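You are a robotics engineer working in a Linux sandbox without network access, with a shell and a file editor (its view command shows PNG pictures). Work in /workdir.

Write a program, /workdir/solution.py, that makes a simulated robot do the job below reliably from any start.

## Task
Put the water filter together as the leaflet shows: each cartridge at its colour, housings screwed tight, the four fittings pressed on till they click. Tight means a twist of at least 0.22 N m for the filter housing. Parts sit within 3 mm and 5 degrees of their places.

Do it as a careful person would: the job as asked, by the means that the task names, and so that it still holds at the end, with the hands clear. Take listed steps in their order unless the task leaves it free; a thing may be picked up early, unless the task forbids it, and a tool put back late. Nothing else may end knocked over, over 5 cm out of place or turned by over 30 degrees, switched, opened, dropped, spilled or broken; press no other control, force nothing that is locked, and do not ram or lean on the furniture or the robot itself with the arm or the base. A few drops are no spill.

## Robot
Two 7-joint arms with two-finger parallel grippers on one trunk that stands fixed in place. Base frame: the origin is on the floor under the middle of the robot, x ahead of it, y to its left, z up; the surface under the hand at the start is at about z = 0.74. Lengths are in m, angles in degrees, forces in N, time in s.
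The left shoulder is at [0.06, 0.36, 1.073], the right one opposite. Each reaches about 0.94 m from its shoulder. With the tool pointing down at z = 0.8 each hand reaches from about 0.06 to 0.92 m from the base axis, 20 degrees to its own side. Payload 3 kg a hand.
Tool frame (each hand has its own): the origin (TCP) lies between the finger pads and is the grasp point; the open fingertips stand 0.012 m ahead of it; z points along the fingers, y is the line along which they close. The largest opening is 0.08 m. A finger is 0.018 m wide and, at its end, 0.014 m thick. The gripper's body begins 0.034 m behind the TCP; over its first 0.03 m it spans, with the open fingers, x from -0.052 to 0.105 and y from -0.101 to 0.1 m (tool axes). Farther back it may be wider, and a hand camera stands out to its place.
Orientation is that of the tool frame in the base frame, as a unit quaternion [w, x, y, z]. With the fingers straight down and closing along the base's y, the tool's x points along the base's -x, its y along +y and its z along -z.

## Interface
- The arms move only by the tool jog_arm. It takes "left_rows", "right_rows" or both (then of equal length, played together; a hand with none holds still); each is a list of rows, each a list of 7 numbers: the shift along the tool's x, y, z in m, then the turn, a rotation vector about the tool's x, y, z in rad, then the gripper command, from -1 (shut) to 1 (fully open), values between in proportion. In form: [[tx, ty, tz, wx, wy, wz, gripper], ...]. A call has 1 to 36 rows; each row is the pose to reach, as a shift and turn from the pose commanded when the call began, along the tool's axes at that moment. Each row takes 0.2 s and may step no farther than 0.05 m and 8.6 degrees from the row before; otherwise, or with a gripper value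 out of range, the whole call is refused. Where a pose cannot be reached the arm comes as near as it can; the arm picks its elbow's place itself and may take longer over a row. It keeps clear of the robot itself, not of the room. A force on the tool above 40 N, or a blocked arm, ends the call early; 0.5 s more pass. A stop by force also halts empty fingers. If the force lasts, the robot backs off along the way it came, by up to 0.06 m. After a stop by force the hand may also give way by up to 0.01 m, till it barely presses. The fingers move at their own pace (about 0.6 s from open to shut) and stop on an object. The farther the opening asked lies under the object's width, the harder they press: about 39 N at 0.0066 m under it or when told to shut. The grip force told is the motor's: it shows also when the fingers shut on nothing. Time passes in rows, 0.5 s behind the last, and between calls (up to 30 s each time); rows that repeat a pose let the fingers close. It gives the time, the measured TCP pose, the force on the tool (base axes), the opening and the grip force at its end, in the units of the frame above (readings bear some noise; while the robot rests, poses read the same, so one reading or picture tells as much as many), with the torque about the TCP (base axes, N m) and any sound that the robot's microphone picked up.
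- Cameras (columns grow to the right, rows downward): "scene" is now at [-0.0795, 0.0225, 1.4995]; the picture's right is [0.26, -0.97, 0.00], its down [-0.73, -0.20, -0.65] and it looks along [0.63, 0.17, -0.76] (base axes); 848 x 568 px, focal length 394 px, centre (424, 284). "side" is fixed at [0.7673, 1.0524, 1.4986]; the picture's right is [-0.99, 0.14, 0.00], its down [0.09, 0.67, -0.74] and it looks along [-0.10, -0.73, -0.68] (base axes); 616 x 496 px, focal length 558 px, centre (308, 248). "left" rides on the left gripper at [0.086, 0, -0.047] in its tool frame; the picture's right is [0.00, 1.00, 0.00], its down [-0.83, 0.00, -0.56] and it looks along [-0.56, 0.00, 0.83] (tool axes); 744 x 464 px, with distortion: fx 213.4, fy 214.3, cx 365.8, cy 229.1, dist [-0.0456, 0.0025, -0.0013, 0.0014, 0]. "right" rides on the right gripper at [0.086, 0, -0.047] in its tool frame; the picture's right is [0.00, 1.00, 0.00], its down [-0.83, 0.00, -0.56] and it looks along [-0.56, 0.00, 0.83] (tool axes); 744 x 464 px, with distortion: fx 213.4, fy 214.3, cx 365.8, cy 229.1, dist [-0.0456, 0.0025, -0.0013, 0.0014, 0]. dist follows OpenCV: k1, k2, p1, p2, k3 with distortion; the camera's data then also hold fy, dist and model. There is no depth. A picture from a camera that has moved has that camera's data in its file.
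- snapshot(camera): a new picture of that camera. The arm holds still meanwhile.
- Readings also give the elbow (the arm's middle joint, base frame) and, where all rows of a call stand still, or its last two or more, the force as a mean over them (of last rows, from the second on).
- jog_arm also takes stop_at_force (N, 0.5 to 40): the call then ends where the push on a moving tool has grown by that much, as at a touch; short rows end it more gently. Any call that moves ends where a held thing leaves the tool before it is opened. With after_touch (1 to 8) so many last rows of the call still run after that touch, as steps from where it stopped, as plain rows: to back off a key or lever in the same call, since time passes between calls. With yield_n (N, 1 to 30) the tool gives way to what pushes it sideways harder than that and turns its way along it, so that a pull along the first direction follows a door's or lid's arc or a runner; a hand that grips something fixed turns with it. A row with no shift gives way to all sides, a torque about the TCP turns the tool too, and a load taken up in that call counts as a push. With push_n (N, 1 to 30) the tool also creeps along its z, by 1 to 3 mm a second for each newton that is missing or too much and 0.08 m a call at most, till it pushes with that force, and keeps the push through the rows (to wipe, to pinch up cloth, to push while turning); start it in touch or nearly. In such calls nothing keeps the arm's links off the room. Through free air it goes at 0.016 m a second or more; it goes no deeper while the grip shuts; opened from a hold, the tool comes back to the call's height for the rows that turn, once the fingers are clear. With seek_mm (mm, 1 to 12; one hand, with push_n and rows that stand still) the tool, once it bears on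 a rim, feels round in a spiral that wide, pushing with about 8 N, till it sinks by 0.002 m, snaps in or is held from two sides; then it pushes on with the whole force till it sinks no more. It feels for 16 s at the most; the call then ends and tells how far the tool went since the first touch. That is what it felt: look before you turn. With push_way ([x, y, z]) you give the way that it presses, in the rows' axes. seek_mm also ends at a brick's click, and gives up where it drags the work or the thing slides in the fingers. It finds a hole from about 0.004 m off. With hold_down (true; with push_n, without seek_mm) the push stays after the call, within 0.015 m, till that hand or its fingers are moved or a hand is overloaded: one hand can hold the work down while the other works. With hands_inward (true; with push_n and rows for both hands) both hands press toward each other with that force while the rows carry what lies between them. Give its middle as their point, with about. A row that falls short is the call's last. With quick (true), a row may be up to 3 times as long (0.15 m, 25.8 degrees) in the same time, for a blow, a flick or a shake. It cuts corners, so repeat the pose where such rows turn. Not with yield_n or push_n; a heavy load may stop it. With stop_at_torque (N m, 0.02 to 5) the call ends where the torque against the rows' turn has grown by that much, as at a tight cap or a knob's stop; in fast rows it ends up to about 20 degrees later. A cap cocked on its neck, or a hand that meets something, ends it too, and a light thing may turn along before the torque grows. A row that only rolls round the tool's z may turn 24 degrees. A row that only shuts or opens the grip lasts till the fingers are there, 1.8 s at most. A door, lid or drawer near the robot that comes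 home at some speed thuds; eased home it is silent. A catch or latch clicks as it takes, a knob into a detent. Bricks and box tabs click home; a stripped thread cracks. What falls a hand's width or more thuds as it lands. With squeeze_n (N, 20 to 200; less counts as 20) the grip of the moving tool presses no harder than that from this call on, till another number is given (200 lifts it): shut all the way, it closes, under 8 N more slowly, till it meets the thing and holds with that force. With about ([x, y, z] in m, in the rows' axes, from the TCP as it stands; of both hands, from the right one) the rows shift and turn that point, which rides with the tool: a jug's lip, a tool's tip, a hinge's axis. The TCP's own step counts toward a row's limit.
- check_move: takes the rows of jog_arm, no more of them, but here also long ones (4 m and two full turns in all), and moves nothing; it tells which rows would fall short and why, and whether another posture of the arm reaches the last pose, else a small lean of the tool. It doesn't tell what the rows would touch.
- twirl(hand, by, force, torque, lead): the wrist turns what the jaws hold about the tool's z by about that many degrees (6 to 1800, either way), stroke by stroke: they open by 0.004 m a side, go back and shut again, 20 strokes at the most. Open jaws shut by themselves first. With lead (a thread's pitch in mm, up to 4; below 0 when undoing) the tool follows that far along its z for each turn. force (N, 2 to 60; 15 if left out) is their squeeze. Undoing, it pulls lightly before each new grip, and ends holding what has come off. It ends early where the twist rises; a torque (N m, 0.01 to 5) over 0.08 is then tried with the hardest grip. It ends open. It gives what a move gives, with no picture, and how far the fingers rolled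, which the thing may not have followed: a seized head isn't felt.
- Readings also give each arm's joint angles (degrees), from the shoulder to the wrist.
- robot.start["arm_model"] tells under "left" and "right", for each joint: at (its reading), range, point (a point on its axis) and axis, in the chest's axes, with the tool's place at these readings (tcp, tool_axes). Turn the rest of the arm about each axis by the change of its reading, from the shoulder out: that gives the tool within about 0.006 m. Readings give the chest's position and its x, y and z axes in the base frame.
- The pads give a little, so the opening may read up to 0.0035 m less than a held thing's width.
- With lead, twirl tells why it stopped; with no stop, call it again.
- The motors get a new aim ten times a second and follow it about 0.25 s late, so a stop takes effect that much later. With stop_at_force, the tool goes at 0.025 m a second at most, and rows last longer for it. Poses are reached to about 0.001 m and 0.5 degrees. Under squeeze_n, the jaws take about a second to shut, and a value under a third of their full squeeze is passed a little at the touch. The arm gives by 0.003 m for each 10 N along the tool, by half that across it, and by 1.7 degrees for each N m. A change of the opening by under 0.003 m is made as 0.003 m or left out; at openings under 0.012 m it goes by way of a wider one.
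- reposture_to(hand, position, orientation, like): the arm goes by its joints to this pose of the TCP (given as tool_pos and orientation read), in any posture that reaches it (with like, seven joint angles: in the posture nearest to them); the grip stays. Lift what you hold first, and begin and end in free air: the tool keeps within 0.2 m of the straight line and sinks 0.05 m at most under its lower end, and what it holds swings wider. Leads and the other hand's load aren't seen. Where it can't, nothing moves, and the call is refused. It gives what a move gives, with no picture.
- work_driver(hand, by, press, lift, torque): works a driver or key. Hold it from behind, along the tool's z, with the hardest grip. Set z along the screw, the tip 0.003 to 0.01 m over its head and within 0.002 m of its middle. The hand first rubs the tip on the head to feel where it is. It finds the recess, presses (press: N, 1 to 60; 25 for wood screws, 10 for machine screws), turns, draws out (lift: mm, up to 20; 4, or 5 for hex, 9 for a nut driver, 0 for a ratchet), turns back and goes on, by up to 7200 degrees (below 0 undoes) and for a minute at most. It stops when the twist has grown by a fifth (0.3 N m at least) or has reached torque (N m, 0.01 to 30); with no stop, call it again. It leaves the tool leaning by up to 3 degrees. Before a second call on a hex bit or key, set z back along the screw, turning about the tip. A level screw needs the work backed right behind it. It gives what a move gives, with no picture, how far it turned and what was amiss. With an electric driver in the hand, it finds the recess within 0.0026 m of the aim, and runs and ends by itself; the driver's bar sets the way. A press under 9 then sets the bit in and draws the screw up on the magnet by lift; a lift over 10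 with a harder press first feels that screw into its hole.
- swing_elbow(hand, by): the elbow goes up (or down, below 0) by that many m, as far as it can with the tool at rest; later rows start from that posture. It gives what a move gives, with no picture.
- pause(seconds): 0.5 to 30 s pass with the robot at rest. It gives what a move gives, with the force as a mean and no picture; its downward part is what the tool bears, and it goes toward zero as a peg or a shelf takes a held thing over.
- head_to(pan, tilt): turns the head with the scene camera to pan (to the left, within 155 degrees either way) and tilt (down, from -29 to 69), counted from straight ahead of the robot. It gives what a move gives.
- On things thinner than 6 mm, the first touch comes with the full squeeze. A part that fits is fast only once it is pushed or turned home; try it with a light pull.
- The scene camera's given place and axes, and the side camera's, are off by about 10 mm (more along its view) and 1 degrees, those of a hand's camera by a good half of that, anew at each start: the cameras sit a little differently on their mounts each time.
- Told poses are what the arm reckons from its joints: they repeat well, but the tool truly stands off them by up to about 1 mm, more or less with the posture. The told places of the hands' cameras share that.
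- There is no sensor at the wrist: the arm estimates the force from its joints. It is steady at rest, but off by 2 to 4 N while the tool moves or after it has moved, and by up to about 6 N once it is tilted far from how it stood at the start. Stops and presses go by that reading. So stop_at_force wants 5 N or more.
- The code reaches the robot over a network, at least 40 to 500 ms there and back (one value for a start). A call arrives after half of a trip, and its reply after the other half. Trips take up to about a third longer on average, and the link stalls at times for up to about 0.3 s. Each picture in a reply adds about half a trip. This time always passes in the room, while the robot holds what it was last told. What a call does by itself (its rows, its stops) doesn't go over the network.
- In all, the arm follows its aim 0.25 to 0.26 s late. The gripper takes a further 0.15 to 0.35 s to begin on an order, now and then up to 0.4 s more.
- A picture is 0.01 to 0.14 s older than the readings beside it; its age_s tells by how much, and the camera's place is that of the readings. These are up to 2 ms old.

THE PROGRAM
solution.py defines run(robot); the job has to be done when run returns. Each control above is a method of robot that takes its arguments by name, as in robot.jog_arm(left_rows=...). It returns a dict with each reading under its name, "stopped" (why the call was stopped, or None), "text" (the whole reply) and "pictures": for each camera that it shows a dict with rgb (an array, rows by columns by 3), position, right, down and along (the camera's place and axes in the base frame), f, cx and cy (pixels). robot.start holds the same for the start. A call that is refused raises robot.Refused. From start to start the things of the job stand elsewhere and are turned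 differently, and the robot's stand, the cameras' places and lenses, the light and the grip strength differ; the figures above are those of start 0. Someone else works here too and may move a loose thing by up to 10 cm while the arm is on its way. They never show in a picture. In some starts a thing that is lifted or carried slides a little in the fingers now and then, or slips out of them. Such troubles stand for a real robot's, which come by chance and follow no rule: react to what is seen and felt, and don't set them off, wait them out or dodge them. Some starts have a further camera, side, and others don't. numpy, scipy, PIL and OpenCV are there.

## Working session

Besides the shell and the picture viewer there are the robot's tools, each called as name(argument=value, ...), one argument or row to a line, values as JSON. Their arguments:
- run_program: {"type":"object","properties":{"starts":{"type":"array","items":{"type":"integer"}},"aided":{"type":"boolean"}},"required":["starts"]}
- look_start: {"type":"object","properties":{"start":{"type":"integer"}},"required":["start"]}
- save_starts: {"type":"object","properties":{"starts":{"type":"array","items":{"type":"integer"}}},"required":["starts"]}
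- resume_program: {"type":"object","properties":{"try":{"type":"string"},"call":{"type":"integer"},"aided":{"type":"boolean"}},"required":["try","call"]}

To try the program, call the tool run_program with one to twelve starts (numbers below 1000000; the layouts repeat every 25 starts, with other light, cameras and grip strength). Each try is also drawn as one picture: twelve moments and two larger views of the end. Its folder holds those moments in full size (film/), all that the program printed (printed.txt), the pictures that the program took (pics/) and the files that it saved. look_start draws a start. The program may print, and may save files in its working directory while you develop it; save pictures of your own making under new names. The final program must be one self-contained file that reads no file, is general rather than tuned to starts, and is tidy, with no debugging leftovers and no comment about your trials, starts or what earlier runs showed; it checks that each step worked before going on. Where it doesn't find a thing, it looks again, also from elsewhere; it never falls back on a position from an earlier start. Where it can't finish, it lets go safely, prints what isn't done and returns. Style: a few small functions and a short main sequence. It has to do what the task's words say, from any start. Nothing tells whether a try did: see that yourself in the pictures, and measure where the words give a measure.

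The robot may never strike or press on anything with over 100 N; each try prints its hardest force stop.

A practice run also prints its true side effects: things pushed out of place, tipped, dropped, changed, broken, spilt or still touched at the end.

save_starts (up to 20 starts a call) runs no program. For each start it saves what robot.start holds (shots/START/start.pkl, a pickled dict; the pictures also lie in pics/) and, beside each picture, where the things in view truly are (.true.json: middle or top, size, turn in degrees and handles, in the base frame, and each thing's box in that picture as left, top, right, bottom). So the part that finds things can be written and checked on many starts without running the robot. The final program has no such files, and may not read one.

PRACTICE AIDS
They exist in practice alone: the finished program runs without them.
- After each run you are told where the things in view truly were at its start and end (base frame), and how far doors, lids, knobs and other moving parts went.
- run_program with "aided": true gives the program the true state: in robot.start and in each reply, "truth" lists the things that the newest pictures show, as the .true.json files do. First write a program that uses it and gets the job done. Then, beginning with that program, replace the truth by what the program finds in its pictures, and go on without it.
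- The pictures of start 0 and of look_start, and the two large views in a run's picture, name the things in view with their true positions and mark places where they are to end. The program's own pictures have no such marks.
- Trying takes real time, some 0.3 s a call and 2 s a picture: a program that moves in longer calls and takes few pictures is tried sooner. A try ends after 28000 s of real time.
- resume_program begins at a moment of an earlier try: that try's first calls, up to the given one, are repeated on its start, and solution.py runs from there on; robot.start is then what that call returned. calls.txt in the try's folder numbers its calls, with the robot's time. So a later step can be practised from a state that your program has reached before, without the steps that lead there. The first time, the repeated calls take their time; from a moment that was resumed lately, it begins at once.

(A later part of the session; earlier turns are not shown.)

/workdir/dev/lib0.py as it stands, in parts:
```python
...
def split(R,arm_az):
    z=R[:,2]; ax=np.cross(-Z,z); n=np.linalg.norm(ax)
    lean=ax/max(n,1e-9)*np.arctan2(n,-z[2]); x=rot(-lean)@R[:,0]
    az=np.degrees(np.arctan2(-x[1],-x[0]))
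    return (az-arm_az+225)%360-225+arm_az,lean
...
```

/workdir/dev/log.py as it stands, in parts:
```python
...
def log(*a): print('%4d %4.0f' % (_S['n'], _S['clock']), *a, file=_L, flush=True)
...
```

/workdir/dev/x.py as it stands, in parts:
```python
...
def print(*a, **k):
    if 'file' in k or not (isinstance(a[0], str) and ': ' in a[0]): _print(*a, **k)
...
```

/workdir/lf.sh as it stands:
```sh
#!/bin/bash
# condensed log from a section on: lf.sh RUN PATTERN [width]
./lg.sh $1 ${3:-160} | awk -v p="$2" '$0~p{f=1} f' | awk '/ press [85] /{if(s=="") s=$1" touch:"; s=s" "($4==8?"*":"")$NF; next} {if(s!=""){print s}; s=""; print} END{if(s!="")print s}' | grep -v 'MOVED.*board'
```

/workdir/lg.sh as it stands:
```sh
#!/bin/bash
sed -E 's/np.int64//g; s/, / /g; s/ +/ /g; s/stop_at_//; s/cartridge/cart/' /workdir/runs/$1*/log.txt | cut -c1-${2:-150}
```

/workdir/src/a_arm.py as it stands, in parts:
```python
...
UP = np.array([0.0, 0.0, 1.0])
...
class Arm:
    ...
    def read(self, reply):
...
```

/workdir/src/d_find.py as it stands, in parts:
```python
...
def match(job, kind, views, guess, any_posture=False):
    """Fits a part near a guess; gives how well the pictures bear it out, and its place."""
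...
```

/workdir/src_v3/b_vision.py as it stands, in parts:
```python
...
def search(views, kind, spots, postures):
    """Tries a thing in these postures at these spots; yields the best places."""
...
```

run_program(
  starts=[75,76,77,78,79,80,81,82,83,84,85,86],
  aided=true,
)

```text
start 75: the program ran to its end; ended at 1241 s after 678 calls; force stops 2, the hardest at 50 N; side effects: none; picture: runs/050_start75/film.png
truly, at the start (base frame, m): filter base middle [0.675, 0.276, 0.765], turned -139.0 degrees; housing seal middle [0.612, 0.443, 0.758], turned -133.0 degrees; sediment cartridge middle [0.839, 0.479, 0.785], turned -147.0 degrees; housing seal middle [0.558, 0.384, 0.758], turned -133.0 degrees; carbon cartridge middle [0.915, 0.525, 0.785], turned -112.0 degrees; housing seal middle [0.503, 0.326, 0.758], turned -133.0 degrees; mineral cartridge middle [0.89, 0.431, 0.785], turned -127.0 degrees; filter housing middle [0.52, 0.078, 0.794], turned -131.0 degrees; filter housing middle [0.423, 0.189, 0.794], turned -155.0 degrees; filter housing middle [0.355, 0.102, 0.794], turned -108.0 degrees; spout middle [0.856, 0.651, 0.801], turned -144.0 degrees; tap knob middle [0.734, 0.538, 0.758], turned -144.0 degrees; inlet elbow middle [0.816, 0.605, 0.766], turned -144.0 degrees; drain stopper middle [0.775, 0.568, 0.762], turned -144.0 degrees; feeder leaflet middle [0.651, -0.015, 0.873], turned 45.0 degrees; seal board middle [0.558, 0.384, 0.749], turned -133.0 degrees
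truly, at the end (base frame, m): filter base middle [0.647, 0.279, 0.765], turned -139.0 degrees; housing seal middle [0.651, 0.282, 0.776], turned -151.0 degrees; sediment cartridge middle [0.718, 0.339, 0.819], turned -170.0 degrees; housing seal middle [0.717, 0.339, 0.776], turned -113.0 degrees; carbon cartridge middle [0.65, 0.281, 0.819], turned 128.0 degrees; housing seal middle [0.584, 0.224, 0.776], turned -119.0 degrees; mineral cartridge middle [0.584, 0.224, 0.819], turned 163.0 degrees; filter housing middle [0.65, 0.282, 0.832], turned 3.0 degrees; filter housing middle [0.583, 0.224, 0.832], turned 40.0 degrees; filter housing middle [0.717, 0.339, 0.832], turned 59.0 degrees; spout middle [0.53, 0.172, 0.828], turned -140.0 degrees; tap knob middle [0.512, 0.194, 0.784], turned 84.0 degrees; inlet elbow middle [0.78, 0.372, 0.792], turned -139.0 degrees; drain stopper middle [0.754, 0.403, 0.788], turned 117.0 degrees; seal board middle [0.554, 0.383, 0.749], turned -132.0 degrees; fittings board middle [0.797, 0.585, 0.751], turned -144.0 degrees
fitted 13

start 76: the simulator could not run this start; take another

start 77: the program ran to its end; ended at 1642 s after 809 calls; force stops 4, the hardest at 51 N; side effects: none; picture: runs/050_start77/film.png
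truly, at the start (base frame, m): filter base middle [0.672, 0.274, 0.765], turned -139.0 degrees; housing seal middle [0.614, 0.439, 0.758], turned -132.0 degrees; sediment cartridge middle [0.828, 0.501, 0.785], turned -135.0 degrees; housing seal middle [0.561, 0.379, 0.758], turned -132.0 degrees; carbon cartridge middle [0.908, 0.624, 0.785], turned -124.0 degrees; housing seal middle [0.509, 0.319, 0.758], turned -132.0 degrees; mineral cartridge middle [0.93, 0.473, 0.785], turned -141.0 degrees; filter housing middle [0.521, 0.065, 0.794], turned -145.0 degrees; filter housing middle [0.436, 0.178, 0.794], turned -140.0 degrees; filter housing middle [0.354, 0.132, 0.794], turned -107.0 degrees; spout middle [0.811, 0.614, 0.801], turned -134.0 degrees; tap knob middle [0.709, 0.483, 0.758], turned -134.0 degrees; inlet elbow middle [0.779, 0.562, 0.766], turned -134.0 degrees; drain stopper middle [0.744, 0.519, 0.762], turned -134.0 degrees; feeder leaflet middle [0.651, -0.015, 0.873], turned 45.0 degrees; seal board middle [0.562, 0.379, 0.749], turned -131.0 degrees
truly, at the end (base frame, m): filter base middle [0.646, 0.28, 0.765], turned -139.0 degrees; housing seal middle [0.65, 0.283, 0.776], turned -140.0 degrees; sediment cartridge middle [0.716, 0.34, 0.819], turned -155.0 degrees; housing seal middle [0.716, 0.34, 0.776], turned 172.0 degrees; carbon cartridge middle [0.65, 0.282, 0.819], turned 95.0 degrees; housing seal middle [0.583, 0.225, 0.776], turned -119.0 degrees; mineral cartridge middle [0.583, 0.225, 0.819], turned 22.0 degrees; filter housing middle [0.649, 0.283, 0.832], turned -6.0 degrees; filter housing middle [0.583, 0.225, 0.832], turned 82.0 degrees; filter housing middle [0.716, 0.34, 0.832], turned 95.0 degrees; spout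 middle [0.53, 0.173, 0.828], turned -139.0 degrees; tap knob middle [0.511, 0.195, 0.784], turned 172.0 degrees; inlet elbow middle [0.779, 0.373, 0.792], turned -138.0 degrees; drain stopper middle [0.753, 0.404, 0.788], turned 116.0 degrees; seal board middle [0.544, 0.392, 0.749], turned -137.0 degrees; fittings board middle [0.765, 0.54, 0.751], turned -134.0 degrees
fitted 13

start 78: the program ran to its end; ended at 3402 s after 1632 calls; force stops 3, the hardest at 53 N; side effects: wf spout on the floor; picture: runs/050_start78/film.png
truly, at the start (base frame, m): filter base middle [0.657, 0.292, 0.765], turned -137.0 degrees; housing seal middle [0.641, 0.465, 0.758], turned -129.0 degrees; sediment cartridge middle [0.825, 0.506, 0.785], turned -142.0 degrees; housing seal middle [0.591, 0.402, 0.758], turned -129.0 degrees; carbon cartridge middle [0.894, 0.562, 0.785], turned -148.0 degrees; housing seal middle [0.542, 0.34, 0.758], turned -129.0 degrees; mineral cartridge middle [0.942, 0.522, 0.785], turned -149.0 degrees; filter housing middle [0.513, 0.091, 0.794], turned -153.0 degrees; filter housing middle [0.424, 0.155, 0.794], turned -162.0 degrees; filter housing middle [0.441, 0.004, 0.794], turned -133.0 degrees; spout middle [0.792, 0.672, 0.801], turned -130.0 degrees; tap knob middle [0.702, 0.533, 0.758], turned -130.0 degrees; inlet elbow middle [0.764, 0.617, 0.766], turned -130.0 degrees; drain stopper middle [0.734, 0.571, 0.762], turned -130.0 degrees; feeder leaflet middle [0.651, -0.015, 0.873], turned 45.0 degrees; seal board middle [0.592, 0.402, 0.749], turned -128.0 degrees
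truly, at the end (base frame, m): filter base middle [0.63, 0.298, 0.765], turned -139.0 degrees; housing seal middle [0.634, 0.301, 0.776], turned -150.0 degrees; sediment cartridge middle [0.7, 0.359, 0.819], turned -6.0 degrees; housing seal middle [0.701, 0.359, 0.776], turned -161.0 degrees; carbon cartridge middle [0.634, 0.301, 0.819], turned 169.0 degrees; housing seal middle [0.566, 0.243, 0.776], turned -131.0 degrees; mineral cartridge middle [0.567, 0.241, 0.82], turned 124.0 degrees; filter housing middle [0.633, 0.301, 0.832], turned -26.0 degrees; filter housing middle [0.567, 0.243, 0.832], turned 166.0 degrees; filter housing middle [0.7, 0.359, 0.832], turned 37.0 degrees; spout middle [0.289, 0.376, 0.008], turned -44.0 degrees; tap knob middle [0.495, 0.213, 0.784], turned 146.0 degrees; inlet elbow middle [0.763, 0.392, 0.792], turned -141.0 degrees; drain stopper middle [0.737, 0.423, 0.788], turned 114.0 degrees; seal board middle [0.592, 0.402, 0.749], turned -128.0 degrees; fittings board middle [0.751, 0.595, 0.751], turned -130.0 degrees
stopper took too long
spout took too long
fitted 11

start 79: the program ran to its end; ended at 1678 s after 864 calls; force stops 6, the hardest at 84 N; side effects: none; picture: runs/050_start79/film.png
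truly, at the start (base frame, m): filter base middle [0.655, 0.279, 0.765], turned -134.0 degrees; housing seal middle [0.595, 0.393, 0.758], turned -141.0 degrees; sediment cartridge middle [0.856, 0.453, 0.785], turned -137.0 degrees; housing seal middle [0.533, 0.342, 0.758], turned -141.0 degrees; carbon cartridge middle [0.936, 0.608, 0.785], turned -128.0 degrees; housing seal middle [0.472, 0.291, 0.758], turned -141.0 degrees; mineral cartridge middle [0.878, 0.513, 0.785], turned -124.0 degrees; filter housing middle [0.496, 0.091, 0.794], turned -142.0 degrees; filter housing middle [0.427, 0.203, 0.794], turned -110.0 degrees; filter housing middle [0.4, 0.005, 0.794], turned -140.0 degrees; spout middle [0.826, 0.679, 0.801], turned -137.0 degrees; tap knob middle [0.719, 0.552, 0.758], turned -137.0 degrees; inlet elbow middle [0.791, 0.628, 0.766], turned -137.0 degrees; drain stopper middle [0.755, 0.586, 0.762], turned -137.0 degrees; feeder leaflet middle [0.651, -0.015, 0.873], turned 45.0 degrees; seal board middle [0.534, 0.342, 0.749], turned -140.0 degrees
truly, at the end (base frame, m): filter base middle [0.63, 0.286, 0.765], turned -134.0 degrees; housing seal middle [0.633, 0.289, 0.776], turned -149.0 degrees; sediment cartridge middle [0.695, 0.353, 0.819], turned 142.0 degrees; housing seal middle [0.695, 0.353, 0.776], turned -158.0 degrees; carbon cartridge middle [0.633, 0.289, 0.819], turned 123.0 degrees; housing seal middle [0.572, 0.226, 0.776], turned -120.0 degrees; mineral cartridge middle [0.572, 0.226, 0.819], turned 166.0 degrees; filter housing middle [0.694, 0.352, 0.832], turned 56.0 degrees; filter housing middle [0.571, 0.226, 0.832], turned 78.0 degrees; filter housing middle [0.632, 0.289, 0.832], turned -9.0 degrees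; spout middle [0.472, 0.332, 0.756], turned 131.0 degrees; tap knob middle [0.503, 0.189, 0.784], turned 134.0 degrees; inlet elbow middle [0.754, 0.391, 0.792], turned -134.0 degrees; drain stopper middle [0.725, 0.419, 0.788], turned 132.0 degrees; seal board middle [0.537, 0.341, 0.749], turned -139.0 degrees; fittings board middle [0.777, 0.608, 0.751], turned -137.0 degrees
spout took too long
fitted 12

start 80: the program ran to its end; ended at 2895 s after 1529 calls; force stops 5, the hardest at 50 N; side effects: wf housing1 on the floor; wf housing2 on the floor; picture: runs/050_start80/film.png
truly, at the start (base frame, m): filter base middle [0.664, 0.286, 0.765], turned -139.0 degrees; housing seal middle [0.638, 0.451, 0.758], turned -132.0 degrees; sediment cartridge middle [0.776, 0.502, 0.785], turned -131.0 degrees; housing seal middle [0.585, 0.391, 0.758], turned -132.0 degrees; carbon cartridge middle [0.827, 0.557, 0.785], turned -149.0 degrees; housing seal middle [0.533, 0.33, 0.758], turned -132.0 degrees; mineral cartridge middle [0.911, 0.506, 0.785], turned -134.0 degrees; filter housing middle [0.51, 0.055, 0.794], turned -138.0 degrees; filter housing middle [0.45, 0.139, 0.794], turned -105.0 degrees; filter housing middle [0.369, 0.063, 0.794], turned -128.0 degrees; spout middle [0.793, 0.672, 0.801], turned -131.0 degrees; tap knob middle [0.699, 0.536, 0.758], turned -131.0 degrees; inlet elbow middle [0.764, 0.618, 0.766], turned -131.0 degrees; drain stopper middle [0.732, 0.573, 0.762], turned -131.0 degrees; feeder leaflet middle [0.651, -0.015, 0.873], turned 45.0 degrees; seal board middle [0.586, 0.391, 0.749], turned -131.0 degrees
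truly, at the end (base frame, m): filter base middle [0.635, 0.291, 0.765], turned -138.0 degrees; housing seal middle [0.639, 0.293, 0.776], turned -151.0 degrees; sediment cartridge middle [0.704, 0.353, 0.819], turned 168.0 degrees; housing seal middle [0.705, 0.352, 0.776], turned -159.0 degrees; carbon cartridge middle [0.639, 0.294, 0.819], turned -128.0 degrees; housing seal middle [0.574, 0.234, 0.776], turned -119.0 degrees; mineral cartridge middle [0.574, 0.234, 0.819], turned 118.0 degrees; filter housing middle [0.638, 0.293, 0.832], turned 47.0 degrees; filter housing middle [0.314, 0.304, 0.028], turned -63.0 degrees; filter housing middle [0.515, 0.056, 0.028], turned -124.0 degrees; spout middle [0.521, 0.181, 0.828], turned -138.0 degrees; tap knob middle [0.502, 0.203, 0.784], turned -140.0 degrees; inlet elbow middle [0.874, 0.512, 0.748], turned -39.0 degrees; drain stopper middle [0.74, 0.417, 0.788], turned 162.0 degrees; seal board middle [0.583, 0.396, 0.749], turned -134.0 degrees; fittings board middle [0.751, 0.596, 0.751], turned -131.0 degrees
housing the housing could not be fitted
housing the housing could not be fitted
elbow took too long
fitted 10

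start 81: the program ran to its end; ended at 3082 s after 1389 calls; force stops 6, the hardest at 54 N; side effects: wf spout on the floor; picture: runs/050_start81/film.png
truly, at the start (base frame, m): filter base middle [0.696, 0.277, 0.765], turned -133.0 degrees; housing seal middle [0.59, 0.348, 0.758], turned -149.0 degrees; sediment cartridge middle [0.854, 0.451, 0.785], turned -139.0 degrees; housing seal middle [0.522, 0.306, 0.758], turned -149.0 degrees; carbon cartridge middle [0.919, 0.466, 0.785], turned -142.0 degrees; housing seal middle [0.454, 0.264, 0.758], turned -149.0 degrees; mineral cartridge middle [0.866, 0.541, 0.785], turned -127.0 degrees; filter housing middle [0.519, 0.075, 0.794], turned -131.0 degrees; filter housing middle [0.452, 0.119, 0.794], turned -129.0 degrees; filter housing middle [0.368, 0.182, 0.794], turned -120.0 degrees; spout middle [0.818, 0.676, 0.801], turned -125.0 degrees; tap knob middle [0.74, 0.529, 0.758], turned -125.0 degrees; inlet elbow middle [0.795, 0.619, 0.766], turned -125.0 degrees; drain stopper middle [0.768, 0.57, 0.762], turned -125.0 degrees; feeder leaflet middle [0.651, -0.015, 0.873], turned 45.0 degrees; seal board middle [0.522, 0.306, 0.749], turned -148.0 degrees
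truly, at the end (base frame, m): filter base middle [0.673, 0.281, 0.765], turned -132.0 degrees; housing seal middle [0.676, 0.284, 0.776], turned -157.0 degrees; sediment cartridge middle [0.735, 0.349, 0.819], turned 142.0 degrees; housing seal middle [0.618, 0.218, 0.776], turned -179.0 degrees; carbon cartridge middle [0.676, 0.284, 0.819], turned -11.0 degrees; housing seal middle [0.735, 0.349, 0.776], turned -127.0 degrees; mineral cartridge middle [0.617, 0.219, 0.819], turned -165.0 degrees; filter housing middle [0.734, 0.35, 0.832], turned 58.0 degrees; filter housing middle [0.617, 0.219, 0.832], turned 61.0 degrees; filter housing middle [0.676, 0.284, 0.832], turned -112.0 degrees; spout middle [1.022, 0.796, 0.008], turned -71.0 degrees; tap knob middle [0.549, 0.18, 0.784], turned -7.0 degrees; inlet elbow middle [0.794, 0.39, 0.792], turned -132.0 degrees; drain stopper middle [0.764, 0.418, 0.788], turned 133.0 degrees; seal board middle [0.524, 0.306, 0.749], turned -148.0 degrees; fittings board middle [0.783, 0.592, 0.751], turned -125.0 degrees
spout took too long
fitted 12

start 82: the program ran to its end; ended at 3234 s after 1681 calls; force stops 5, the hardest at 49 N; side effects: wf spout on the floor; picture: runs/050_start82/film.png
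truly, at the start (base frame, m): filter base middle [0.682, 0.284, 0.765], turned -142.0 degrees; housing seal middle [0.628, 0.427, 0.758], turned -135.0 degrees; sediment cartridge middle [0.806, 0.49, 0.785], turned -133.0 degrees; housing seal middle [0.572, 0.37, 0.758], turned -135.0 degrees; carbon cartridge middle [0.866, 0.558, 0.785], turned -156.0 degrees; housing seal middle [0.516, 0.313, 0.758], turned -135.0 degrees; mineral cartridge middle [0.893, 0.48, 0.785], turned -128.0 degrees; filter housing middle [0.536, 0.086, 0.794], turned -127.0 degrees; filter housing middle [0.416, 0.238, 0.794], turned -136.0 degrees; filter housing middle [0.358, 0.12, 0.794], turned -124.0 degrees; spout middle [0.771, 0.639, 0.801], turned -136.0 degrees; tap knob middle [0.665, 0.511, 0.758], turned -136.0 degrees; inlet elbow middle [0.737, 0.588, 0.766], turned -136.0 degrees; drain stopper middle [0.701, 0.546, 0.762], turned -136.0 degrees; feeder leaflet middle [0.651, -0.015, 0.873], turned 45.0 degrees; seal board middle [0.572, 0.37, 0.749], turned -135.0 degrees
truly, at the end (base frame, m): filter base middle [0.658, 0.287, 0.765], turned -142.0 degrees; housing seal middle [0.662, 0.289, 0.776], turned -142.0 degrees; sediment cartridge middle [0.731, 0.344, 0.819], turned 179.0 degrees; housing seal middle [0.73, 0.344, 0.776], turned -113.0 degrees; carbon cartridge middle [0.661, 0.289, 0.819], turned 142.0 degrees; housing seal middle [0.593, 0.234, 0.776], turned 175.0 degrees; mineral cartridge middle [0.593, 0.234, 0.819], turned 105.0 degrees; filter housing middle [0.661, 0.289, 0.832], turned 11.0 degrees; filter housing middle [0.592, 0.235, 0.832], turned 39.0 degrees; filter housing middle [0.73, 0.344, 0.832], turned 85.0 degrees; spout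 middle [0.677, 0.45, 0.008], turned 169.0 degrees; tap knob middle [0.629, 0.42, 0.77], turned 179.0 degrees; inlet elbow middle [0.795, 0.375, 0.792], turned -142.0 degrees; drain stopper middle [0.77, 0.406, 0.788], turned -81.0 degrees; seal board middle [0.561, 0.379, 0.749], turned -140.0 degrees; fittings board middle [0.726, 0.57, 0.751], turned -136.0 degrees
knob took too long
spout took too long
fitted 11

start 83: the program ran to its end; ended at 1184 s after 630 calls; force stops 5, the hardest at 52 N; side effects: none; picture: runs/050_start83/film.png
truly, at the start (base frame, m): filter base middle [0.684, 0.287, 0.765], turned -127.0 degrees; housing seal middle [0.613, 0.435, 0.758], turned -132.0 degrees; sediment cartridge middle [0.839, 0.497, 0.785], turned -147.0 degrees; housing seal middle [0.56, 0.375, 0.758], turned -132.0 degrees; carbon cartridge middle [0.894, 0.454, 0.785], turned -136.0 degrees; housing seal middle [0.507, 0.315, 0.758], turned -132.0 degrees; mineral cartridge middle [0.945, 0.514, 0.785], turned -128.0 degrees; filter housing middle [0.511, 0.078, 0.794], turned -148.0 degrees; filter housing middle [0.434, 0.235, 0.794], turned -146.0 degrees; filter housing middle [0.365, 0.051, 0.794], turned -168.0 degrees; spout middle [0.818, 0.624, 0.801], turned -141.0 degrees; tap knob middle [0.702, 0.506, 0.758], turned -141.0 degrees; inlet elbow middle [0.78, 0.576, 0.766], turned -141.0 degrees; drain stopper middle [0.74, 0.537, 0.762], turned -141.0 degrees; seal board middle [0.56, 0.375, 0.749], turned -131.0 degrees; feeder leaflet middle [0.651, -0.015, 0.873], turned 45.0 degrees
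truly, at the end (base frame, m): filter base middle [0.66, 0.29, 0.765], turned -129.0 degrees; housing seal middle [0.663, 0.294, 0.776], turned -143.0 degrees; sediment cartridge middle [0.719, 0.362, 0.819], turned -160.0 degrees; housing seal middle [0.719, 0.362, 0.776], turned -101.0 degrees; carbon cartridge middle [0.663, 0.293, 0.819], turned -138.0 degrees; housing seal middle [0.608, 0.225, 0.776], turned -104.0 degrees; mineral cartridge middle [0.607, 0.225, 0.819], turned -36.0 degrees; filter housing middle [0.718, 0.362, 0.832], turned 46.0 degrees; filter housing middle [0.607, 0.225, 0.832], turned 26.0 degrees; filter housing middle [0.663, 0.293, 0.833], turned 21.0 degrees; spout middle [0.565, 0.164, 0.828], turned -129.0 degrees; tap knob middle [0.542, 0.182, 0.784], turned -174.0 degrees; inlet elbow middle [0.775, 0.406, 0.792], turned -129.0 degrees; drain stopper middle [0.743, 0.431, 0.788], turned 129.0 degrees; seal board middle [0.559, 0.375, 0.749], turned -131.0 degrees; fittings board middle [0.765, 0.556, 0.751], turned -141.0 degrees
fitted 13

start 84: the program ran to its end; ended at 1457 s after 873 calls; force stops 5, the hardest at 60 N; side effects: wf housing2 on the floor; picture: runs/050_start84/film.png
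truly, at the start (base frame, m): filter base middle [0.699, 0.277, 0.765], turned -133.0 degrees; housing seal middle [0.666, 0.465, 0.758], turned -136.0 degrees; sediment cartridge middle [0.852, 0.515, 0.785], turned -132.0 degrees; housing seal middle [0.608, 0.409, 0.758], turned -136.0 degrees; carbon cartridge middle [0.93, 0.559, 0.785], turned -117.0 degrees; housing seal middle [0.551, 0.354, 0.758], turned -136.0 degrees; mineral cartridge middle [0.899, 0.465, 0.785], turned -124.0 degrees; filter housing middle [0.521, 0.091, 0.794], turned -146.0 degrees; filter housing middle [0.426, 0.156, 0.794], turned -139.0 degrees; filter housing middle [0.361, 0.048, 0.794], turned -121.0 degrees; spout middle [0.843, 0.66, 0.801], turned -137.0 degrees; tap knob middle [0.734, 0.534, 0.758], turned -137.0 degrees; inlet elbow middle [0.808, 0.609, 0.766], turned -137.0 degrees; drain stopper middle [0.771, 0.568, 0.762], turned -137.0 degrees; feeder leaflet middle [0.651, -0.015, 0.873], turned 45.0 degrees; seal board middle [0.609, 0.409, 0.749], turned -136.0 degrees
truly, at the end (base frame, m): filter base middle [0.703, 0.278, 0.765], turned -133.0 degrees; housing seal middle [0.707, 0.281, 0.776], turned -157.0 degrees; sediment cartridge middle [0.766, 0.345, 0.819], turned -151.0 degrees; housing seal middle [0.766, 0.345, 0.776], turned -155.0 degrees; carbon cartridge middle [0.707, 0.281, 0.819], turned 118.0 degrees; housing seal middle [0.647, 0.215, 0.776], turned -172.0 degrees; mineral cartridge middle [0.647, 0.216, 0.819], turned 177.0 degrees; filter housing middle [0.765, 0.345, 0.832], turned 47.0 degrees; filter housing middle [0.646, 0.216, 0.832], turned 45.0 degrees; filter housing middle [0.631, -0.324, 0.028], turned 56.0 degrees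; spout middle [0.599, 0.158, 0.828], turned -133.0 degrees; tap knob middle [0.578, 0.178, 0.784], turned -121.0 degrees; inlet elbow middle [0.825, 0.385, 0.792], turned -133.0 degrees; drain stopper middle [0.795, 0.413, 0.788], turned 130.0 degrees; seal board middle [0.609, 0.409, 0.749], turned -136.0 degrees; fittings board middle [0.792, 0.586, 0.751], turned -138.0 degrees
housing the housing could not be fitted
fitted 12

start 85: the program ran to its end; ended at 2079 s after 1087 calls; force stops 3, the hardest at 51 N; side effects: wf spout on the floor; picture: runs/050_start85/film.png
truly, at the start (base frame, m): filter base middle [0.67, 0.291, 0.765], turned -134.0 degrees; housing seal middle [0.583, 0.391, 0.758], turned -127.0 degrees; sediment cartridge middle [0.794, 0.511, 0.785], turned -133.0 degrees; housing seal middle [0.536, 0.327, 0.758], turned -127.0 degrees; carbon cartridge middle [0.908, 0.528, 0.785], turned -165.0 degrees; housing seal middle [0.488, 0.262, 0.758], turned -127.0 degrees; mineral cartridge middle [0.857, 0.436, 0.785], turned -125.0 degrees; filter housing middle [0.523, 0.063, 0.794], turned -134.0 degrees; filter housing middle [0.388, 0.22, 0.794], turned -101.0 degrees; filter housing middle [0.396, 0.045, 0.794], turned -137.0 degrees; spout middle [0.808, 0.685, 0.801], turned -129.0 degrees; tap knob middle [0.719, 0.544, 0.758], turned -129.0 degrees; inlet elbow middle [0.781, 0.629, 0.766], turned -129.0 degrees; drain stopper middle [0.75, 0.583, 0.762], turned -129.0 degrees; feeder leaflet middle [0.651, -0.015, 0.873], turned 45.0 degrees; seal board middle [0.536, 0.327, 0.749], turned -126.0 degrees
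truly, at the end (base frame, m): filter base middle [0.655, 0.285, 0.765], turned -129.0 degrees; housing seal middle [0.659, 0.289, 0.776], turned -131.0 degrees; sediment cartridge middle [0.714, 0.357, 0.819], turned -148.0 degrees; housing seal middle [0.57, 0.302, 0.757], turned -99.0 degrees; carbon cartridge middle [0.658, 0.288, 0.819], turned -160.0 degrees; housing seal middle [0.603, 0.22, 0.776], turned -160.0 degrees; mineral cartridge middle [0.603, 0.22, 0.819], turned -180.0 degrees; filter housing middle [0.658, 0.288, 0.832], turned 3.0 degrees; filter housing middle [0.602, 0.22, 0.832], turned 87.0 degrees; filter housing middle [0.713, 0.357, 0.833], turned 51.0 degrees; spout middle [0.282, 0.603, 0.008], turned 164.0 degrees; tap knob middle [0.537, 0.178, 0.784], turned 151.0 degrees; inlet elbow middle [0.77, 0.401, 0.792], turned -130.0 degrees; drain stopper middle [0.739, 0.426, 0.788], turned 134.0 degrees; seal board middle [0.56, 0.302, 0.749], turned -130.0 degrees; fittings board middle [0.769, 0.606, 0.751], turned -129.0 degrees
seal the seal could not be fitted
spout took too long
fitted 11

start 86: the program ran to its end; ended at 2214 s after 1206 calls; force stops 4, the hardest at 55 N; side effects: none; picture: runs/050_start86/film.png
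truly, at the start (base frame, m): filter base middle [0.668, 0.288, 0.765], turned -131.0 degrees; housing seal middle [0.604, 0.438, 0.758], turned -126.0 degrees; sediment cartridge middle [0.837, 0.451, 0.785], turned -132.0 degrees; housing seal middle [0.558, 0.373, 0.758], turned -126.0 degrees; carbon cartridge middle [0.891, 0.635, 0.785], turned -144.0 degrees; housing seal middle [0.511, 0.308, 0.758], turned -126.0 degrees; mineral cartridge middle [0.886, 0.504, 0.785], turned -107.0 degrees; filter housing middle [0.515, 0.064, 0.794], turned -148.0 degrees; filter housing middle [0.426, 0.207, 0.794], turned -138.0 degrees; filter housing middle [0.364, 0.144, 0.794], turned -112.0 degrees; spout middle [0.8, 0.634, 0.801], turned -143.0 degrees; tap knob middle [0.68, 0.519, 0.758], turned -143.0 degrees; inlet elbow middle [0.76, 0.587, 0.766], turned -143.0 degrees; drain stopper middle [0.719, 0.549, 0.762], turned -143.0 degrees; feeder leaflet middle [0.651, -0.015, 0.873], turned 45.0 degrees; seal board middle [0.558, 0.373, 0.749], turned -125.0 degrees
truly, at the end (base frame, m): filter base middle [0.632, 0.287, 0.765], turned -129.0 degrees; housing seal middle [0.636, 0.29, 0.776], turned -130.0 degrees; sediment cartridge middle [0.691, 0.359, 0.819], turned -172.0 degrees; housing seal middle [0.691, 0.358, 0.776], turned -71.0 degrees; carbon cartridge middle [0.636, 0.289, 0.819], turned 126.0 degrees; housing seal middle [0.581, 0.221, 0.776], turned -110.0 degrees; mineral cartridge middle [0.581, 0.222, 0.819], turned -175.0 degrees; filter housing middle [0.635, 0.29, 0.832], turned -14.0 degrees; filter housing middle [0.58, 0.221, 0.832], turned 79.0 degrees; filter housing middle [0.69, 0.358, 0.832], turned 97.0 degrees; spout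 middle [0.537, 0.161, 0.828], turned -129.0 degrees; tap knob middle [0.515, 0.179, 0.784], turned -131.0 degrees; inlet elbow middle [0.747, 0.403, 0.792], turned -132.0 degrees; drain stopper middle [0.728, 0.484, 0.749], turned -160.0 degrees; seal board middle [0.558, 0.371, 0.749], turned -125.0 degrees; fittings board middle [0.742, 0.568, 0.751], turned -143.0 degrees
stopper the stopper could not be fitted
fitted 12
```

```bash
cd /workdir; cat > tmp/sum2.py <<'E'
import sys,glob,re
for f in sorted(glob.glob('/workdir/runs/%s*/log.txt'%sys.argv[1])):
    secs=re.split(r'\n(?= *\d+ +\d+ =====)',open(f).read())[1:]; out=[]
    for s in secs:
        L=s.splitlines(); name=re.search(r'===== (.*?) \[',L[0])[1].split()[-1]; n0,t0=map(int,L[0].split()[:2]); t1=int([l for l in L if re.match(r' *\d+ +\d+ ',l)][-1].split()[1])
        ev=''.join(c for l in L for k,c in (('DROPPED','D'),('left the tool; ','R'),('HUNT','h'),('NUDGE','n'),('  taken','t'),('felt NOTHING','f'),('TROUBLE','!'),('GIVEN UP','X'),('SURVEY','S')) if k in l)
        if ev not in('t','tt'): out.append('%s@%d %ds %s'%(name,n0,t1-t0,ev))
    print(f.split('/')[-2][4:],' | '.join(out))
E
python tmp/sum2.py 050
```

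```text
start75 cartridge@109 113s tD!ht | housing@299 150s St | knob@526 252s tD!hhhtht
start77 seal@51 203s tD!ht | cartridge@212 451s tD!hthtR!hnhnhtht
start78 cartridge@111 166s tR!htht | cartridge@229 261s tD!h!ht | housing@527 221s St | stopper@731 760s tD!hh!h!h!h!hX! | elbow@1102 490s tD!hthtR!hthttt | spout@1323 755s tD!hhhhh!hhhX!
start79 spout@556 756s tD!hthnht!h!hhnhnhnhX!
start80 seal@24 99s tD!h | housing@212 702s tD!h!h!h!h!h!h!h!h!h!h!h!X | housing@601 739s tD!h!h!h!h!h!h!h!h!h!h!h!X | elbow@1123 786s tD!htff!hnhnhnhX!
start81 cartridge@171 141s tD!htt | housing@249 208s Sht | housing@433 250s tht | stopper@566 321s tD!h!h!ht | elbow@722 608s tD!h!h!hnhth!htt | knob@963 356s tD!hht!hhtht | spout@1134 754s tD!h!hhn!h!h!h!h!hX!
start82 cartridge@138 163s tD!htht | cartridge@231 221s tD!hnhtht | stopper@556 191s tD!htht | elbow@661 568s ttR!h!h!hnhthtt | knob@917 754s tD!hthtf!ht!htff!htf!hX! | spout@1361 751s tD!hnh!h!hnhhX!
start83 cartridge@163 185s tR!htht
start84 cartridge@166 89s tD!ht | housing@363 629s tD!h!h!h!h!h!h!h!h!h!h!h!X | elbow@762 121s tD!ht
start85 seal@24 88s !St | seal@76 423s !S!S!S!S!S!S!S!S!S!S!S!X | spout@784 750s tD!hnhhhX!
start86 cartridge@119 80s tD!ht | cartridge@203 367s tD!h!ht | stopper@650 633s tD!hnh!h!hnh!h!h!h!h!h!h!X | elbow@939 366s tD!hthttt | knob@1113 107s tD!ht
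```

```bash
cd /workdir; ./lg.sh 050_start85 150 | sed -n 1,62p | grep -v "sight \(.*cart\|housing\|knob\|stopper\|elbow\) ok"
```

```text
 2 5 FIND BASE
 15 28 calibrated [ 0.0025 0.0044 0.0041 0.0004 0.0008 -0.0069] [0.6728 0.2934 0.7740 46 0 0] err [-0.0 -0.4 0.0] yaw -0.1 tilt 0 [0.48 0.65 0.56]
 15 28 SURVEY
 24 41 sight seal ok [0.5825 0.3905 0.7583 0 0 0] [0.58 0.8 0.79] err [-0.5 -0.5 0.3] tilt 0
 24 41 sight seal ok [0.5355 0.3261 0.7583 0 0 0] [0.65 0.77 0.79] err [-0.5 -0.9 0.3] tilt 0
 24 41 sight seal ok [0.4882 0.2616 0.7583 0 0 0] [0.78 0.71 0.78] err [0.2 -0.4 0.3] tilt 0
 24 41 ===== seal [-0.088 0 0.002 0] [40.0 28.0 27.0]
 24 41 plan [0.0 0.0 0.0 0.025 0.011 0.005 0.0 0.0] pick [-70.0 0.0] False 0s
 27 53 sight seal ok [0.5351 0.3265 0.7583 0 0 0] [0.73] err [-0.9 -0.5 0.3] tilt 0
 29 55 sight seal ok [0.5356 0.3266 0.7583 0 0 0] [0.85] err [-0.4 -0.4 0.3] tilt 0
 33 62 TROUBLE <run_path>.Trouble: the grip missed
 39 69 MOVED housing seal [0.541 0.327 0.758] -124.0 10 from [0.536 0.327 0.758]
 39 69 base ok [0.6725 0.2936 0.774 45.889] [0.54] err [-0.2 -0.3 0.0] yaw -0.1 tilt 0
 39 69 SURVEY
 48 82 sight seal ok [0.5810 0.3896 0.7583 0 0 0] [0.52 0.79 0.76] err [-1.0 -0.4 0.3] tilt 0
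 48 82 sight seal ok [0.4866 0.2608 0.7583 0 0 0] [0.78 0.73 0.76] err [-0.4 -0.2 0.3] tilt 0
 48 82 sight seal ok [0.5397 0.3262 0.7583 0 0 0] [0.55 0.38 0.5] err [-1.3 -0.8 0.3] tilt 10
 48 82 plan [0.0 0.0 0.0 0.025 0.011 0.005 0.0 0.0] pick [-20.0 0.0] False 0s
 51 90 sight seal ok [0.4865 0.2608 0.7583 0 0 0] [0.75] err [-0.5 -0.2 0.3] tilt 0
 53 92 sight seal ok [0.4868 0.2608 0.7583 0 0 0] [0.83] err [-0.2 -0.2 0.3] tilt 0
 58 101 taken 0.0047 0.0047 dz 0.5
 61 105 load ok ([0.63] 'err [-0.4 0.3 -0.3] tilt 0') 0.0047 
 61 105 base ok [0.6727 0.2937 0.774 45.8983] [0.75] err [-0.1 -0.2 0.0] yaw -0.1 tilt 0
 66 112 base ok [0.6726 0.2941 0.774 45.8802] [0.59] err [-0.1 0.3 0.0] yaw -0.1 tilt 0
 66 112 ring [0.8 -0.5 12.3] [-1.0 -1.0] err [0.2 -0.5 -0.7] tilt 0
 69 118 press 32 left 1.8
 73 127 !! {'force': 32} the force on the tool passed its limit a [] [0.612 0.231 0.79] [-0.4 0.4 4.9] 0.0507
 73 127 press 32 left 0.2
 76 129 base ok [0.673 0.2939 0.774 45.9485] [0.6] err [0.3 0.0 0.0] yaw -0.1 tilt 0
 76 129 ring [0.6 -0.2 0.1] [-0.0 0.0] err [0.5 -0.6 0.1] tilt 0
 76 129 ===== seal [0.088 0 0.002 0] [22.0 30.0 23.0]
 76 129 plan [0.0 0.0 0.0 0.025 0.011 0.005 0.0 0.0] pick [-70.0 0.0] False 1s
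 80 134 sight seal ok [0.5410 0.3263 0.7583 0 0 0] [0.56] err [-0.0 -0.7 0.3] tilt 11
 82 136 sight seal ok [0.5386 0.3254 0.7583 0 0 0] [0.39] err [-2.4 -1.6 0.3] tilt 11
 86 143 TROUBLE <run_path>.Trouble: the grip missed
 92 150 base ok [0.6727 0.2936 0.774 45.9022] [0.54] err [-0.1 -0.3 0.0] yaw -0.1 tilt 0
 92 150 SURVEY
 101 163 sight seal ok [0.5820 0.3898 0.7583 0 0 0] [0.54 0.73 0.78] err [-0.0 -0.2 0.3] tilt 0
 101 163 sight seal ok [0.5416 0.3273 0.7583 0 0 0] [0.49 0.04 0.37] err [-1.4 0.3 1.3] tilt 15
 101 163 plan [0.0 0.0 0.0 0.025 0.011 0.005 0.0 0.0] pick [-70.0 0.0] False 1s
 104 171 sight seal ok [0.5417 0.3266 0.7583 0 0 0] [0.5] err [-1.3 -0.4 1.3] tilt 15
 106 172 sight seal ok [0.5394 0.3256 0.7583 0 0 0] [0.26] err [-3.6 -1.4 1.3] tilt 15
 110 179 TROUBLE <run_path>.Trouble: the grip missed
 116 187 MOVED housing seal [0.546 0.329 0.757] -121.0 15 from [0.541 0.327 0.758]
 116 187 base ok [0.6724 0.2934 0.774 45.9159] [0.55] err [-0.4 -0.4 0.0] yaw -0.1 tilt 0
 116 187 SURVEY
 125 200 sight seal ok [0.5848 0.3912 0.7583 0 0 0] [0.53 0.72 0.75] err [-0.2 0.2 0.3] tilt 0
```

```bash
cd /workdir; for r in 80 84; do ./lg.sh 050_start$r 150 | awk '/===== housing/{f=1} /===== stopper/{f=0} f' | grep "plan\|DROPPED\|thud\|MOVED filter\|load" | head -12; done; for r in 78 79 81 82 85; do echo "-- $r"; ./lf.sh 050_start$r '===== spout' 150 | grep -v "base ok\|sight board\|spout False\|HUNT" | sed -n '5,19p'; done
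```

```text
 212 361 plan [0.0 0.0 0.0 0.0 0.079 0.054 0.0 0.0] pick [-90.0 0.0] False 0s
 226 382 load ok ([0.32] 'err [-1.5 2.1 -0.4] tilt 0') 0.0544 
 228 386 !! {} ['heard: thud'] [0.536 0.306 0.882] [1.2 0.0 0.6] 0.0
 228 386 DROPPED at [0.536 0.306 0.882]
 233 392 MOVED filter housing [0.314 0.304 0.028] -63.0 91 from [0.45 0.139 0.794]
 601 1063 plan [0.0 0.0 0.0 0.0 0.079 0.054 0.0 0.0] pick [-60.0 0.0] False 0s
 614 1087 !! {} ['heard: thud thud'] [0.586 0.341 0.875] [0.7 -2.0 0.9] 0.0
 614 1087 DROPPED at [0.586 0.341 0.875]
 619 1093 MOVED filter housing [0.515 0.056 0.028] -124.0 91 from [0.314 0.304 0.028]
1004 1802 plan [0.0 10.0 0.0 0.0 0.083 0.054 0.0 0.0] pick [-60.0 10.0] False 0s
1018 1826 load ok ([0.37] 'err [-0.5 -0.0 0.0] tilt 1') 0.054 
1022 1832 load ok ([0.4] 'err [-0.9 0.1 -0.5] tilt 1') 0.054 
 226 341 plan [0.0 0.0 0.0 0.0 0.079 0.054 0.0 0.0] pick [-70.0 0.0] False 0s
 240 360 load ok ([0.38] 'err [0.0 -1.8 -1.4] tilt 0') 0.0551 
 244 365 load ok ([0.38] 'err [0.5 -1.8 -1.0] tilt 0') 0.0551 
 294 459 plan [0.0 0.0 0.0 0.0 0.079 0.054 0.0 0.0] pick [-70.0 0.0] False 0s
 309 480 load ok ([0.37] 'err [0.1 -2.0 0.1] tilt 0') 0.0543 
 313 485 load ok ([0.35] 'err [0.5 -1.7 -0.1] tilt 0') 0.0543 
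 363 579 plan [0.0 0.0 0.0 0.0 0.079 0.054 0.0 0.0] pick [-90.0 0.0] False 0s
 378 602 load ok ([0.32] 'err [0.1 -1.6 -0.5] tilt 1') 0.0543 
 380 606 DROPPED at [0.629 0.348 0.89]
 381 607 !! {} ['heard: thud thud'] [0.629 0.348 0.89] [1.0 -1.3 0.2] 0.0646
 382 608 !! {} ['heard: thud'] [0.629 0.347 0.95] [1.3 0.5 -0.3] 0.0646
 385 612 MOVED filter housing [0.631 -0.324 0.028] 56.0 91 from [0.521 0.091 0.794]
-- 78
1329 2649 spout True False [0.8060 0.6606 0.7480 137 -3 -4] [0.5] err [0.4 0.9 0.4] yaw -2.5 tilt 6
1334 2658 taken 0.0099 0.0099 dz 0.3
1336 2665 !! {} ['heard: thud thud'] [0.533 0.422 0.865] [0.7 0.2 -1.0] 0.022
1337 2666 DROPPED at [0.533 0.422 0.865]
1337 2666 TROUBLE <run_path>.Trouble: emulated: left the tool
1342 2672 MOVED spout [0.289 0.376 0.008] -44.0 94 from [0.792 0.672 0.801]
1355 2703 sight spout ok [0.7586 0.2166 0.7390 143 0 0] [0.22 0.07 0.18] err [456.5 -149.4 785.0] yaw -83.4 tilt 94
1355 2703 found [0.7586 0.2166 0.7390 143 0 0] 16s
1355 2703 plan [180.0 -5.0 0.014 0.0 0.098 0.01 0.0 0.0] pick [-37.0 0.0] False swing 0 1s
1371 2743 sight spout NO [0.5733 0.4382 0.7450 232 0 0] [0.01 0.0 0.18] err [274.2 49.2 791.0] yaw 6.0 tilt 94
1381 2762 sight spout NO [0.7688 0.2007 0.7390 136 0 0] [0.25 0.09 0.1] err [468.0 -163.9 785.0] yaw -90.0 tilt 94
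1391 2785 sight spout ok [0.7492 0.2139 0.7394 150 1 -3] [0.23 0.26 0.01] err [442.9 -155.0 784.7] yaw -75.8 tilt 94
1391 2785 found [0.7492 0.2139 0.7394 150 1 -3] 25s
1391 2785 plan [180.0 10.0 0.014 0.0 0.098 0.01 0.0 0.0] pick [-15.0 15.0] False swing 15 1s
1407 2828 sight spout NO [0.5830 0.4527 0.7690 48 0 0] [0.02 0.08 0.15] err [305.0 88.9 815.0] yaw -178.0 tilt 94
-- 79
 560 924 spout True False [0.8396 0.6665 0.7480 133 -4 -3] [0.32] err [0.1 0.9 -0.6] yaw 0.3 tilt 5
 562 926 spout True False [0.8394 0.6666 0.7480 133 -4 -3] [0.34] err [-0.1 1.0 -0.6] yaw 0.3 tilt 5
 567 934 taken 0.0101 0.0101 dz -0.2
 571 942 DROPPED at [0.515 0.336 0.872]
 571 942 TROUBLE <run_path>.Trouble: emulated: left the tool
 576 948 MOVED spout [0.483 0.344 0.757] 131.0 94 from [0.826 0.679 0.801]
 589 976 sight spout ok [0.5232 0.3855 0.7487 305 49 -76] [0.46 0.43 0.36] err [3.9 -1.7 -7.7] yaw -95.9 tilt 94
 589 976 found [0.5232 0.3855 0.7487 305 49 -76] 15s
 589 976 plan [-90.0 90.0 -0.0 0.012 0.058 0.01 0.0 6.0] pick [-147.0 0.0] [0.4968 0.3622 0.7648 330 78 -45] swing 0 19s
 592 1001 sight spout ok [0.5214 0.3843 0.7487 313 49 -76] [0.42] err [2.0 -2.7 -5.6] yaw -88.4 tilt 94
 594 1002 sight spout ok [0.5207 0.3839 0.7487 302 49 -76] [0.42] err [1.4 -3.3 -8.5] yaw -98.8 tilt 94
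 599 1011 taken 0.0095 0.0095 dz 0.2
 603 1015 load ok ([0.09] 'err [3.6 2.1 -8.2] yaw -96.7 tilt 94') 0.0095 
605 touch: *-1.3
 611 1028 MOVED spout [0.486 0.303 0.761] 20.0 81 from [0.481 0.305 0.801]
-- 81
1145 2339 taken 0.0102 0.0102 dz 0.5
1147 2345 !! {} ['heard: thud'] [0.633 0.438 0.86] [2.7 4.1 -0.9] 0.0222
1148 2346 !! {} ['heard: thud'] [0.633 0.438 0.86] [1.9 3.6 -0.6] 0.0
1148 2346 DROPPED at [0.633 0.438 0.86]
1148 2346 TROUBLE <run_path>.Trouble: emulated: left the tool
1153 2352 MOVED spout [1.022 0.796 0.008] -71.0 94 from [0.818 0.676 0.801]
1166 2386 sight spout NO [0.3295 0.2953 0.7450 56 0 0] [-0.04 0.25 0.01] err [-683.3 -487.0 791.0] yaw -143.0 tilt 94
1176 2405 sight spout NO [0.3125 0.2800 0.7750 40 0 0] [0.01 0.01 0.26] err [-696.9 -505.3 821.0] yaw -159.0 tilt 94
1179 2411 UNTWIST [-127.7 -68.0 100.4 96.5 69.2 77.9 -80.2]
1182 2419 now [-15.3 -27.9 2.1 139.3 1.0 68.6 -13.9] [0.45 0.45 1.12 0.0 0.0]
1189 2433 sight spout ok [0.9689 0.4426 0.7567 307 57 -70] [0.21 0.18 0.15] err [-84.7 -400.2 748.3] yaw 108.3 tilt 94
1189 2433 found [0.9689 0.4426 0.7567 307 57 -70] 19s
1189 2433 TROUBLE <run_path>.Trouble: the fingertips find no room
1210 2518 sight spout NO [0.4851 0.7274 0.7450 320 0 0] [0.15 0.05 0.04] err [-524.2 -79.2 791.0] yaw 121.0 tilt 94
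1220 2542 sight spout ok [0.6834 0.3743 0.7592 49 -5 -5] [-0.05 0.23 0.17] err [-332.5 -404.5 804.7] yaw -149.9 tilt 94
-- 82
1371 2488 taken 0.0101 0.0101 dz 0.1
1373 2492 !! {} ['heard: thud thud'] [0.634 0.482 0.871] [-0.8 0.6 1.6] 0.022
1374 2494 DROPPED at [0.634 0.482 0.871]
1374 2494 TROUBLE <run_path>.Trouble: emulated: left the tool
1379 2500 MOVED spout [0.677 0.45 0.008] 169.0 94 from [0.771 0.639 0.801]
1385 2518 UNTWIST [100.0 16.3 -111.1 151.1 25.6 37.7 -62.5]
1388 2526 now [-14.9 -28.0 1.6 139.5 1.0 68.4 -13.9] [0.45 0.45 1.12 -0.115 0.115]
1395 2538 sight spout NONE
1405 2555 sight spout NO [0.5498 0.1361 0.7569 38 -59 -46] [0.24 0.17 0.22] err [-146.3 -262.7 762.9] yaw -41.0 tilt 94
1415 2573 sight spout NO [0.7774 0.1936 0.7390 136 0 0] [0.2 0.11 0.05] err [88.5 -244.9 785.0] yaw 57.0 tilt 94
1428 2609 sight spout NO [0.3695 0.3323 0.7450 64 0 0] [-0.02 0.0 0.17] err [-300.3 -102.9 791.0] yaw -15.0 tilt 94
1438 2625 sight spout NO [0.3908 0.3588 0.7390 232 0 0] [0.01 0.17 0.05] err [-296.4 -104.2 785.0] yaw 153.0 tilt 94
1448 2641 sight spout NO [0.4317 0.4093 0.7570 56 0 0] [-0.0 -0.11 0.28] err [-236.1 -27.1 803.0] yaw -23.0 tilt 94
1458 2658 sight spout NO [0.4175 0.3863 0.7870 64 0 0] [0.07 0.04 0.16] err [-252.3 -48.9 833.0] yaw -15.0 tilt 94
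1471 2688 sight spout NO [0.7686 0.2029 0.7390 168 0 0] [-0.07 0.12 0.13] err [75.5 -243.7 785.0] yaw 89.0 tilt 94
-- 85
 790 1332 spout True False [0.8222 0.6721 0.7480 141 -3 -4] [0.5] err [-0.2 0.4 -0.6] yaw 0.1 tilt 5
 795 1340 taken 0.0102 0.0102 dz -0.4
 800 1352 !! {} ['heard: thud thud'] [0.453 0.26 0.872] [1.2 -0.7 0.5] 0.0
 800 1352 DROPPED at [0.453 0.26 0.872]
 800 1352 TROUBLE <run_path>.Trouble: emulated: left the tool
 805 1358 MOVED spout [0.282 0.603 0.008] 164.0 94 from [0.808 0.685 0.801]
 818 1388 sight spout NO [0.6721 0.1402 0.7630 160 0 0] [0.0 0.16 0.05] err [374.6 -457.2 809.0] yaw 86.0 tilt 94
 828 1410 sight spout NO [0.6977 0.1285 0.7450 120 0 0] [0.0 0.12 0.24] err [407.5 -460.2 791.0] yaw 46.0 tilt 94
 842 1450 sight spout NO [0.3727 0.5746 0.7390 136 0 0] [0.18 0.1 0.03] err [78.8 -17.0 785.0] yaw 62.0 tilt 94
 852 1471 sight spout NO [0.3707 0.5686 0.7390 136 0 0] [0.14 0.09 0.01] err [76.8 -23.0 785.0] yaw 62.0 tilt 94
 862 1492 sight spout NO [0.2899 0.5724 0.7810 328 0 0] [0.07 0.16 0.02] err [21.9 -39.4 827.0] yaw -106.0 tilt 94
 872 1514 sight spout NO [0.3299 0.6064 0.7510 328 0 0] [0.12 0.17 0.04] err [61.9 -5.4 797.0] yaw -106.0 tilt 94
 885 1552 sight spout NO [0.7578 0.2155 0.7390 328 0 0] [-0.01 0.06 0.17] err [489.8 -396.3 785.0] yaw -106.0 tilt 94
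 895 1572 sight spout ok [0.5431 0.2606 0.7783 124 -77 64] [0.14 0.16 0.17] err [282.3 -292.0 756.0] yaw 50.0 tilt 94
 895 1572 found [0.5431 0.2606 0.7783 124 -77 64] 75s
```

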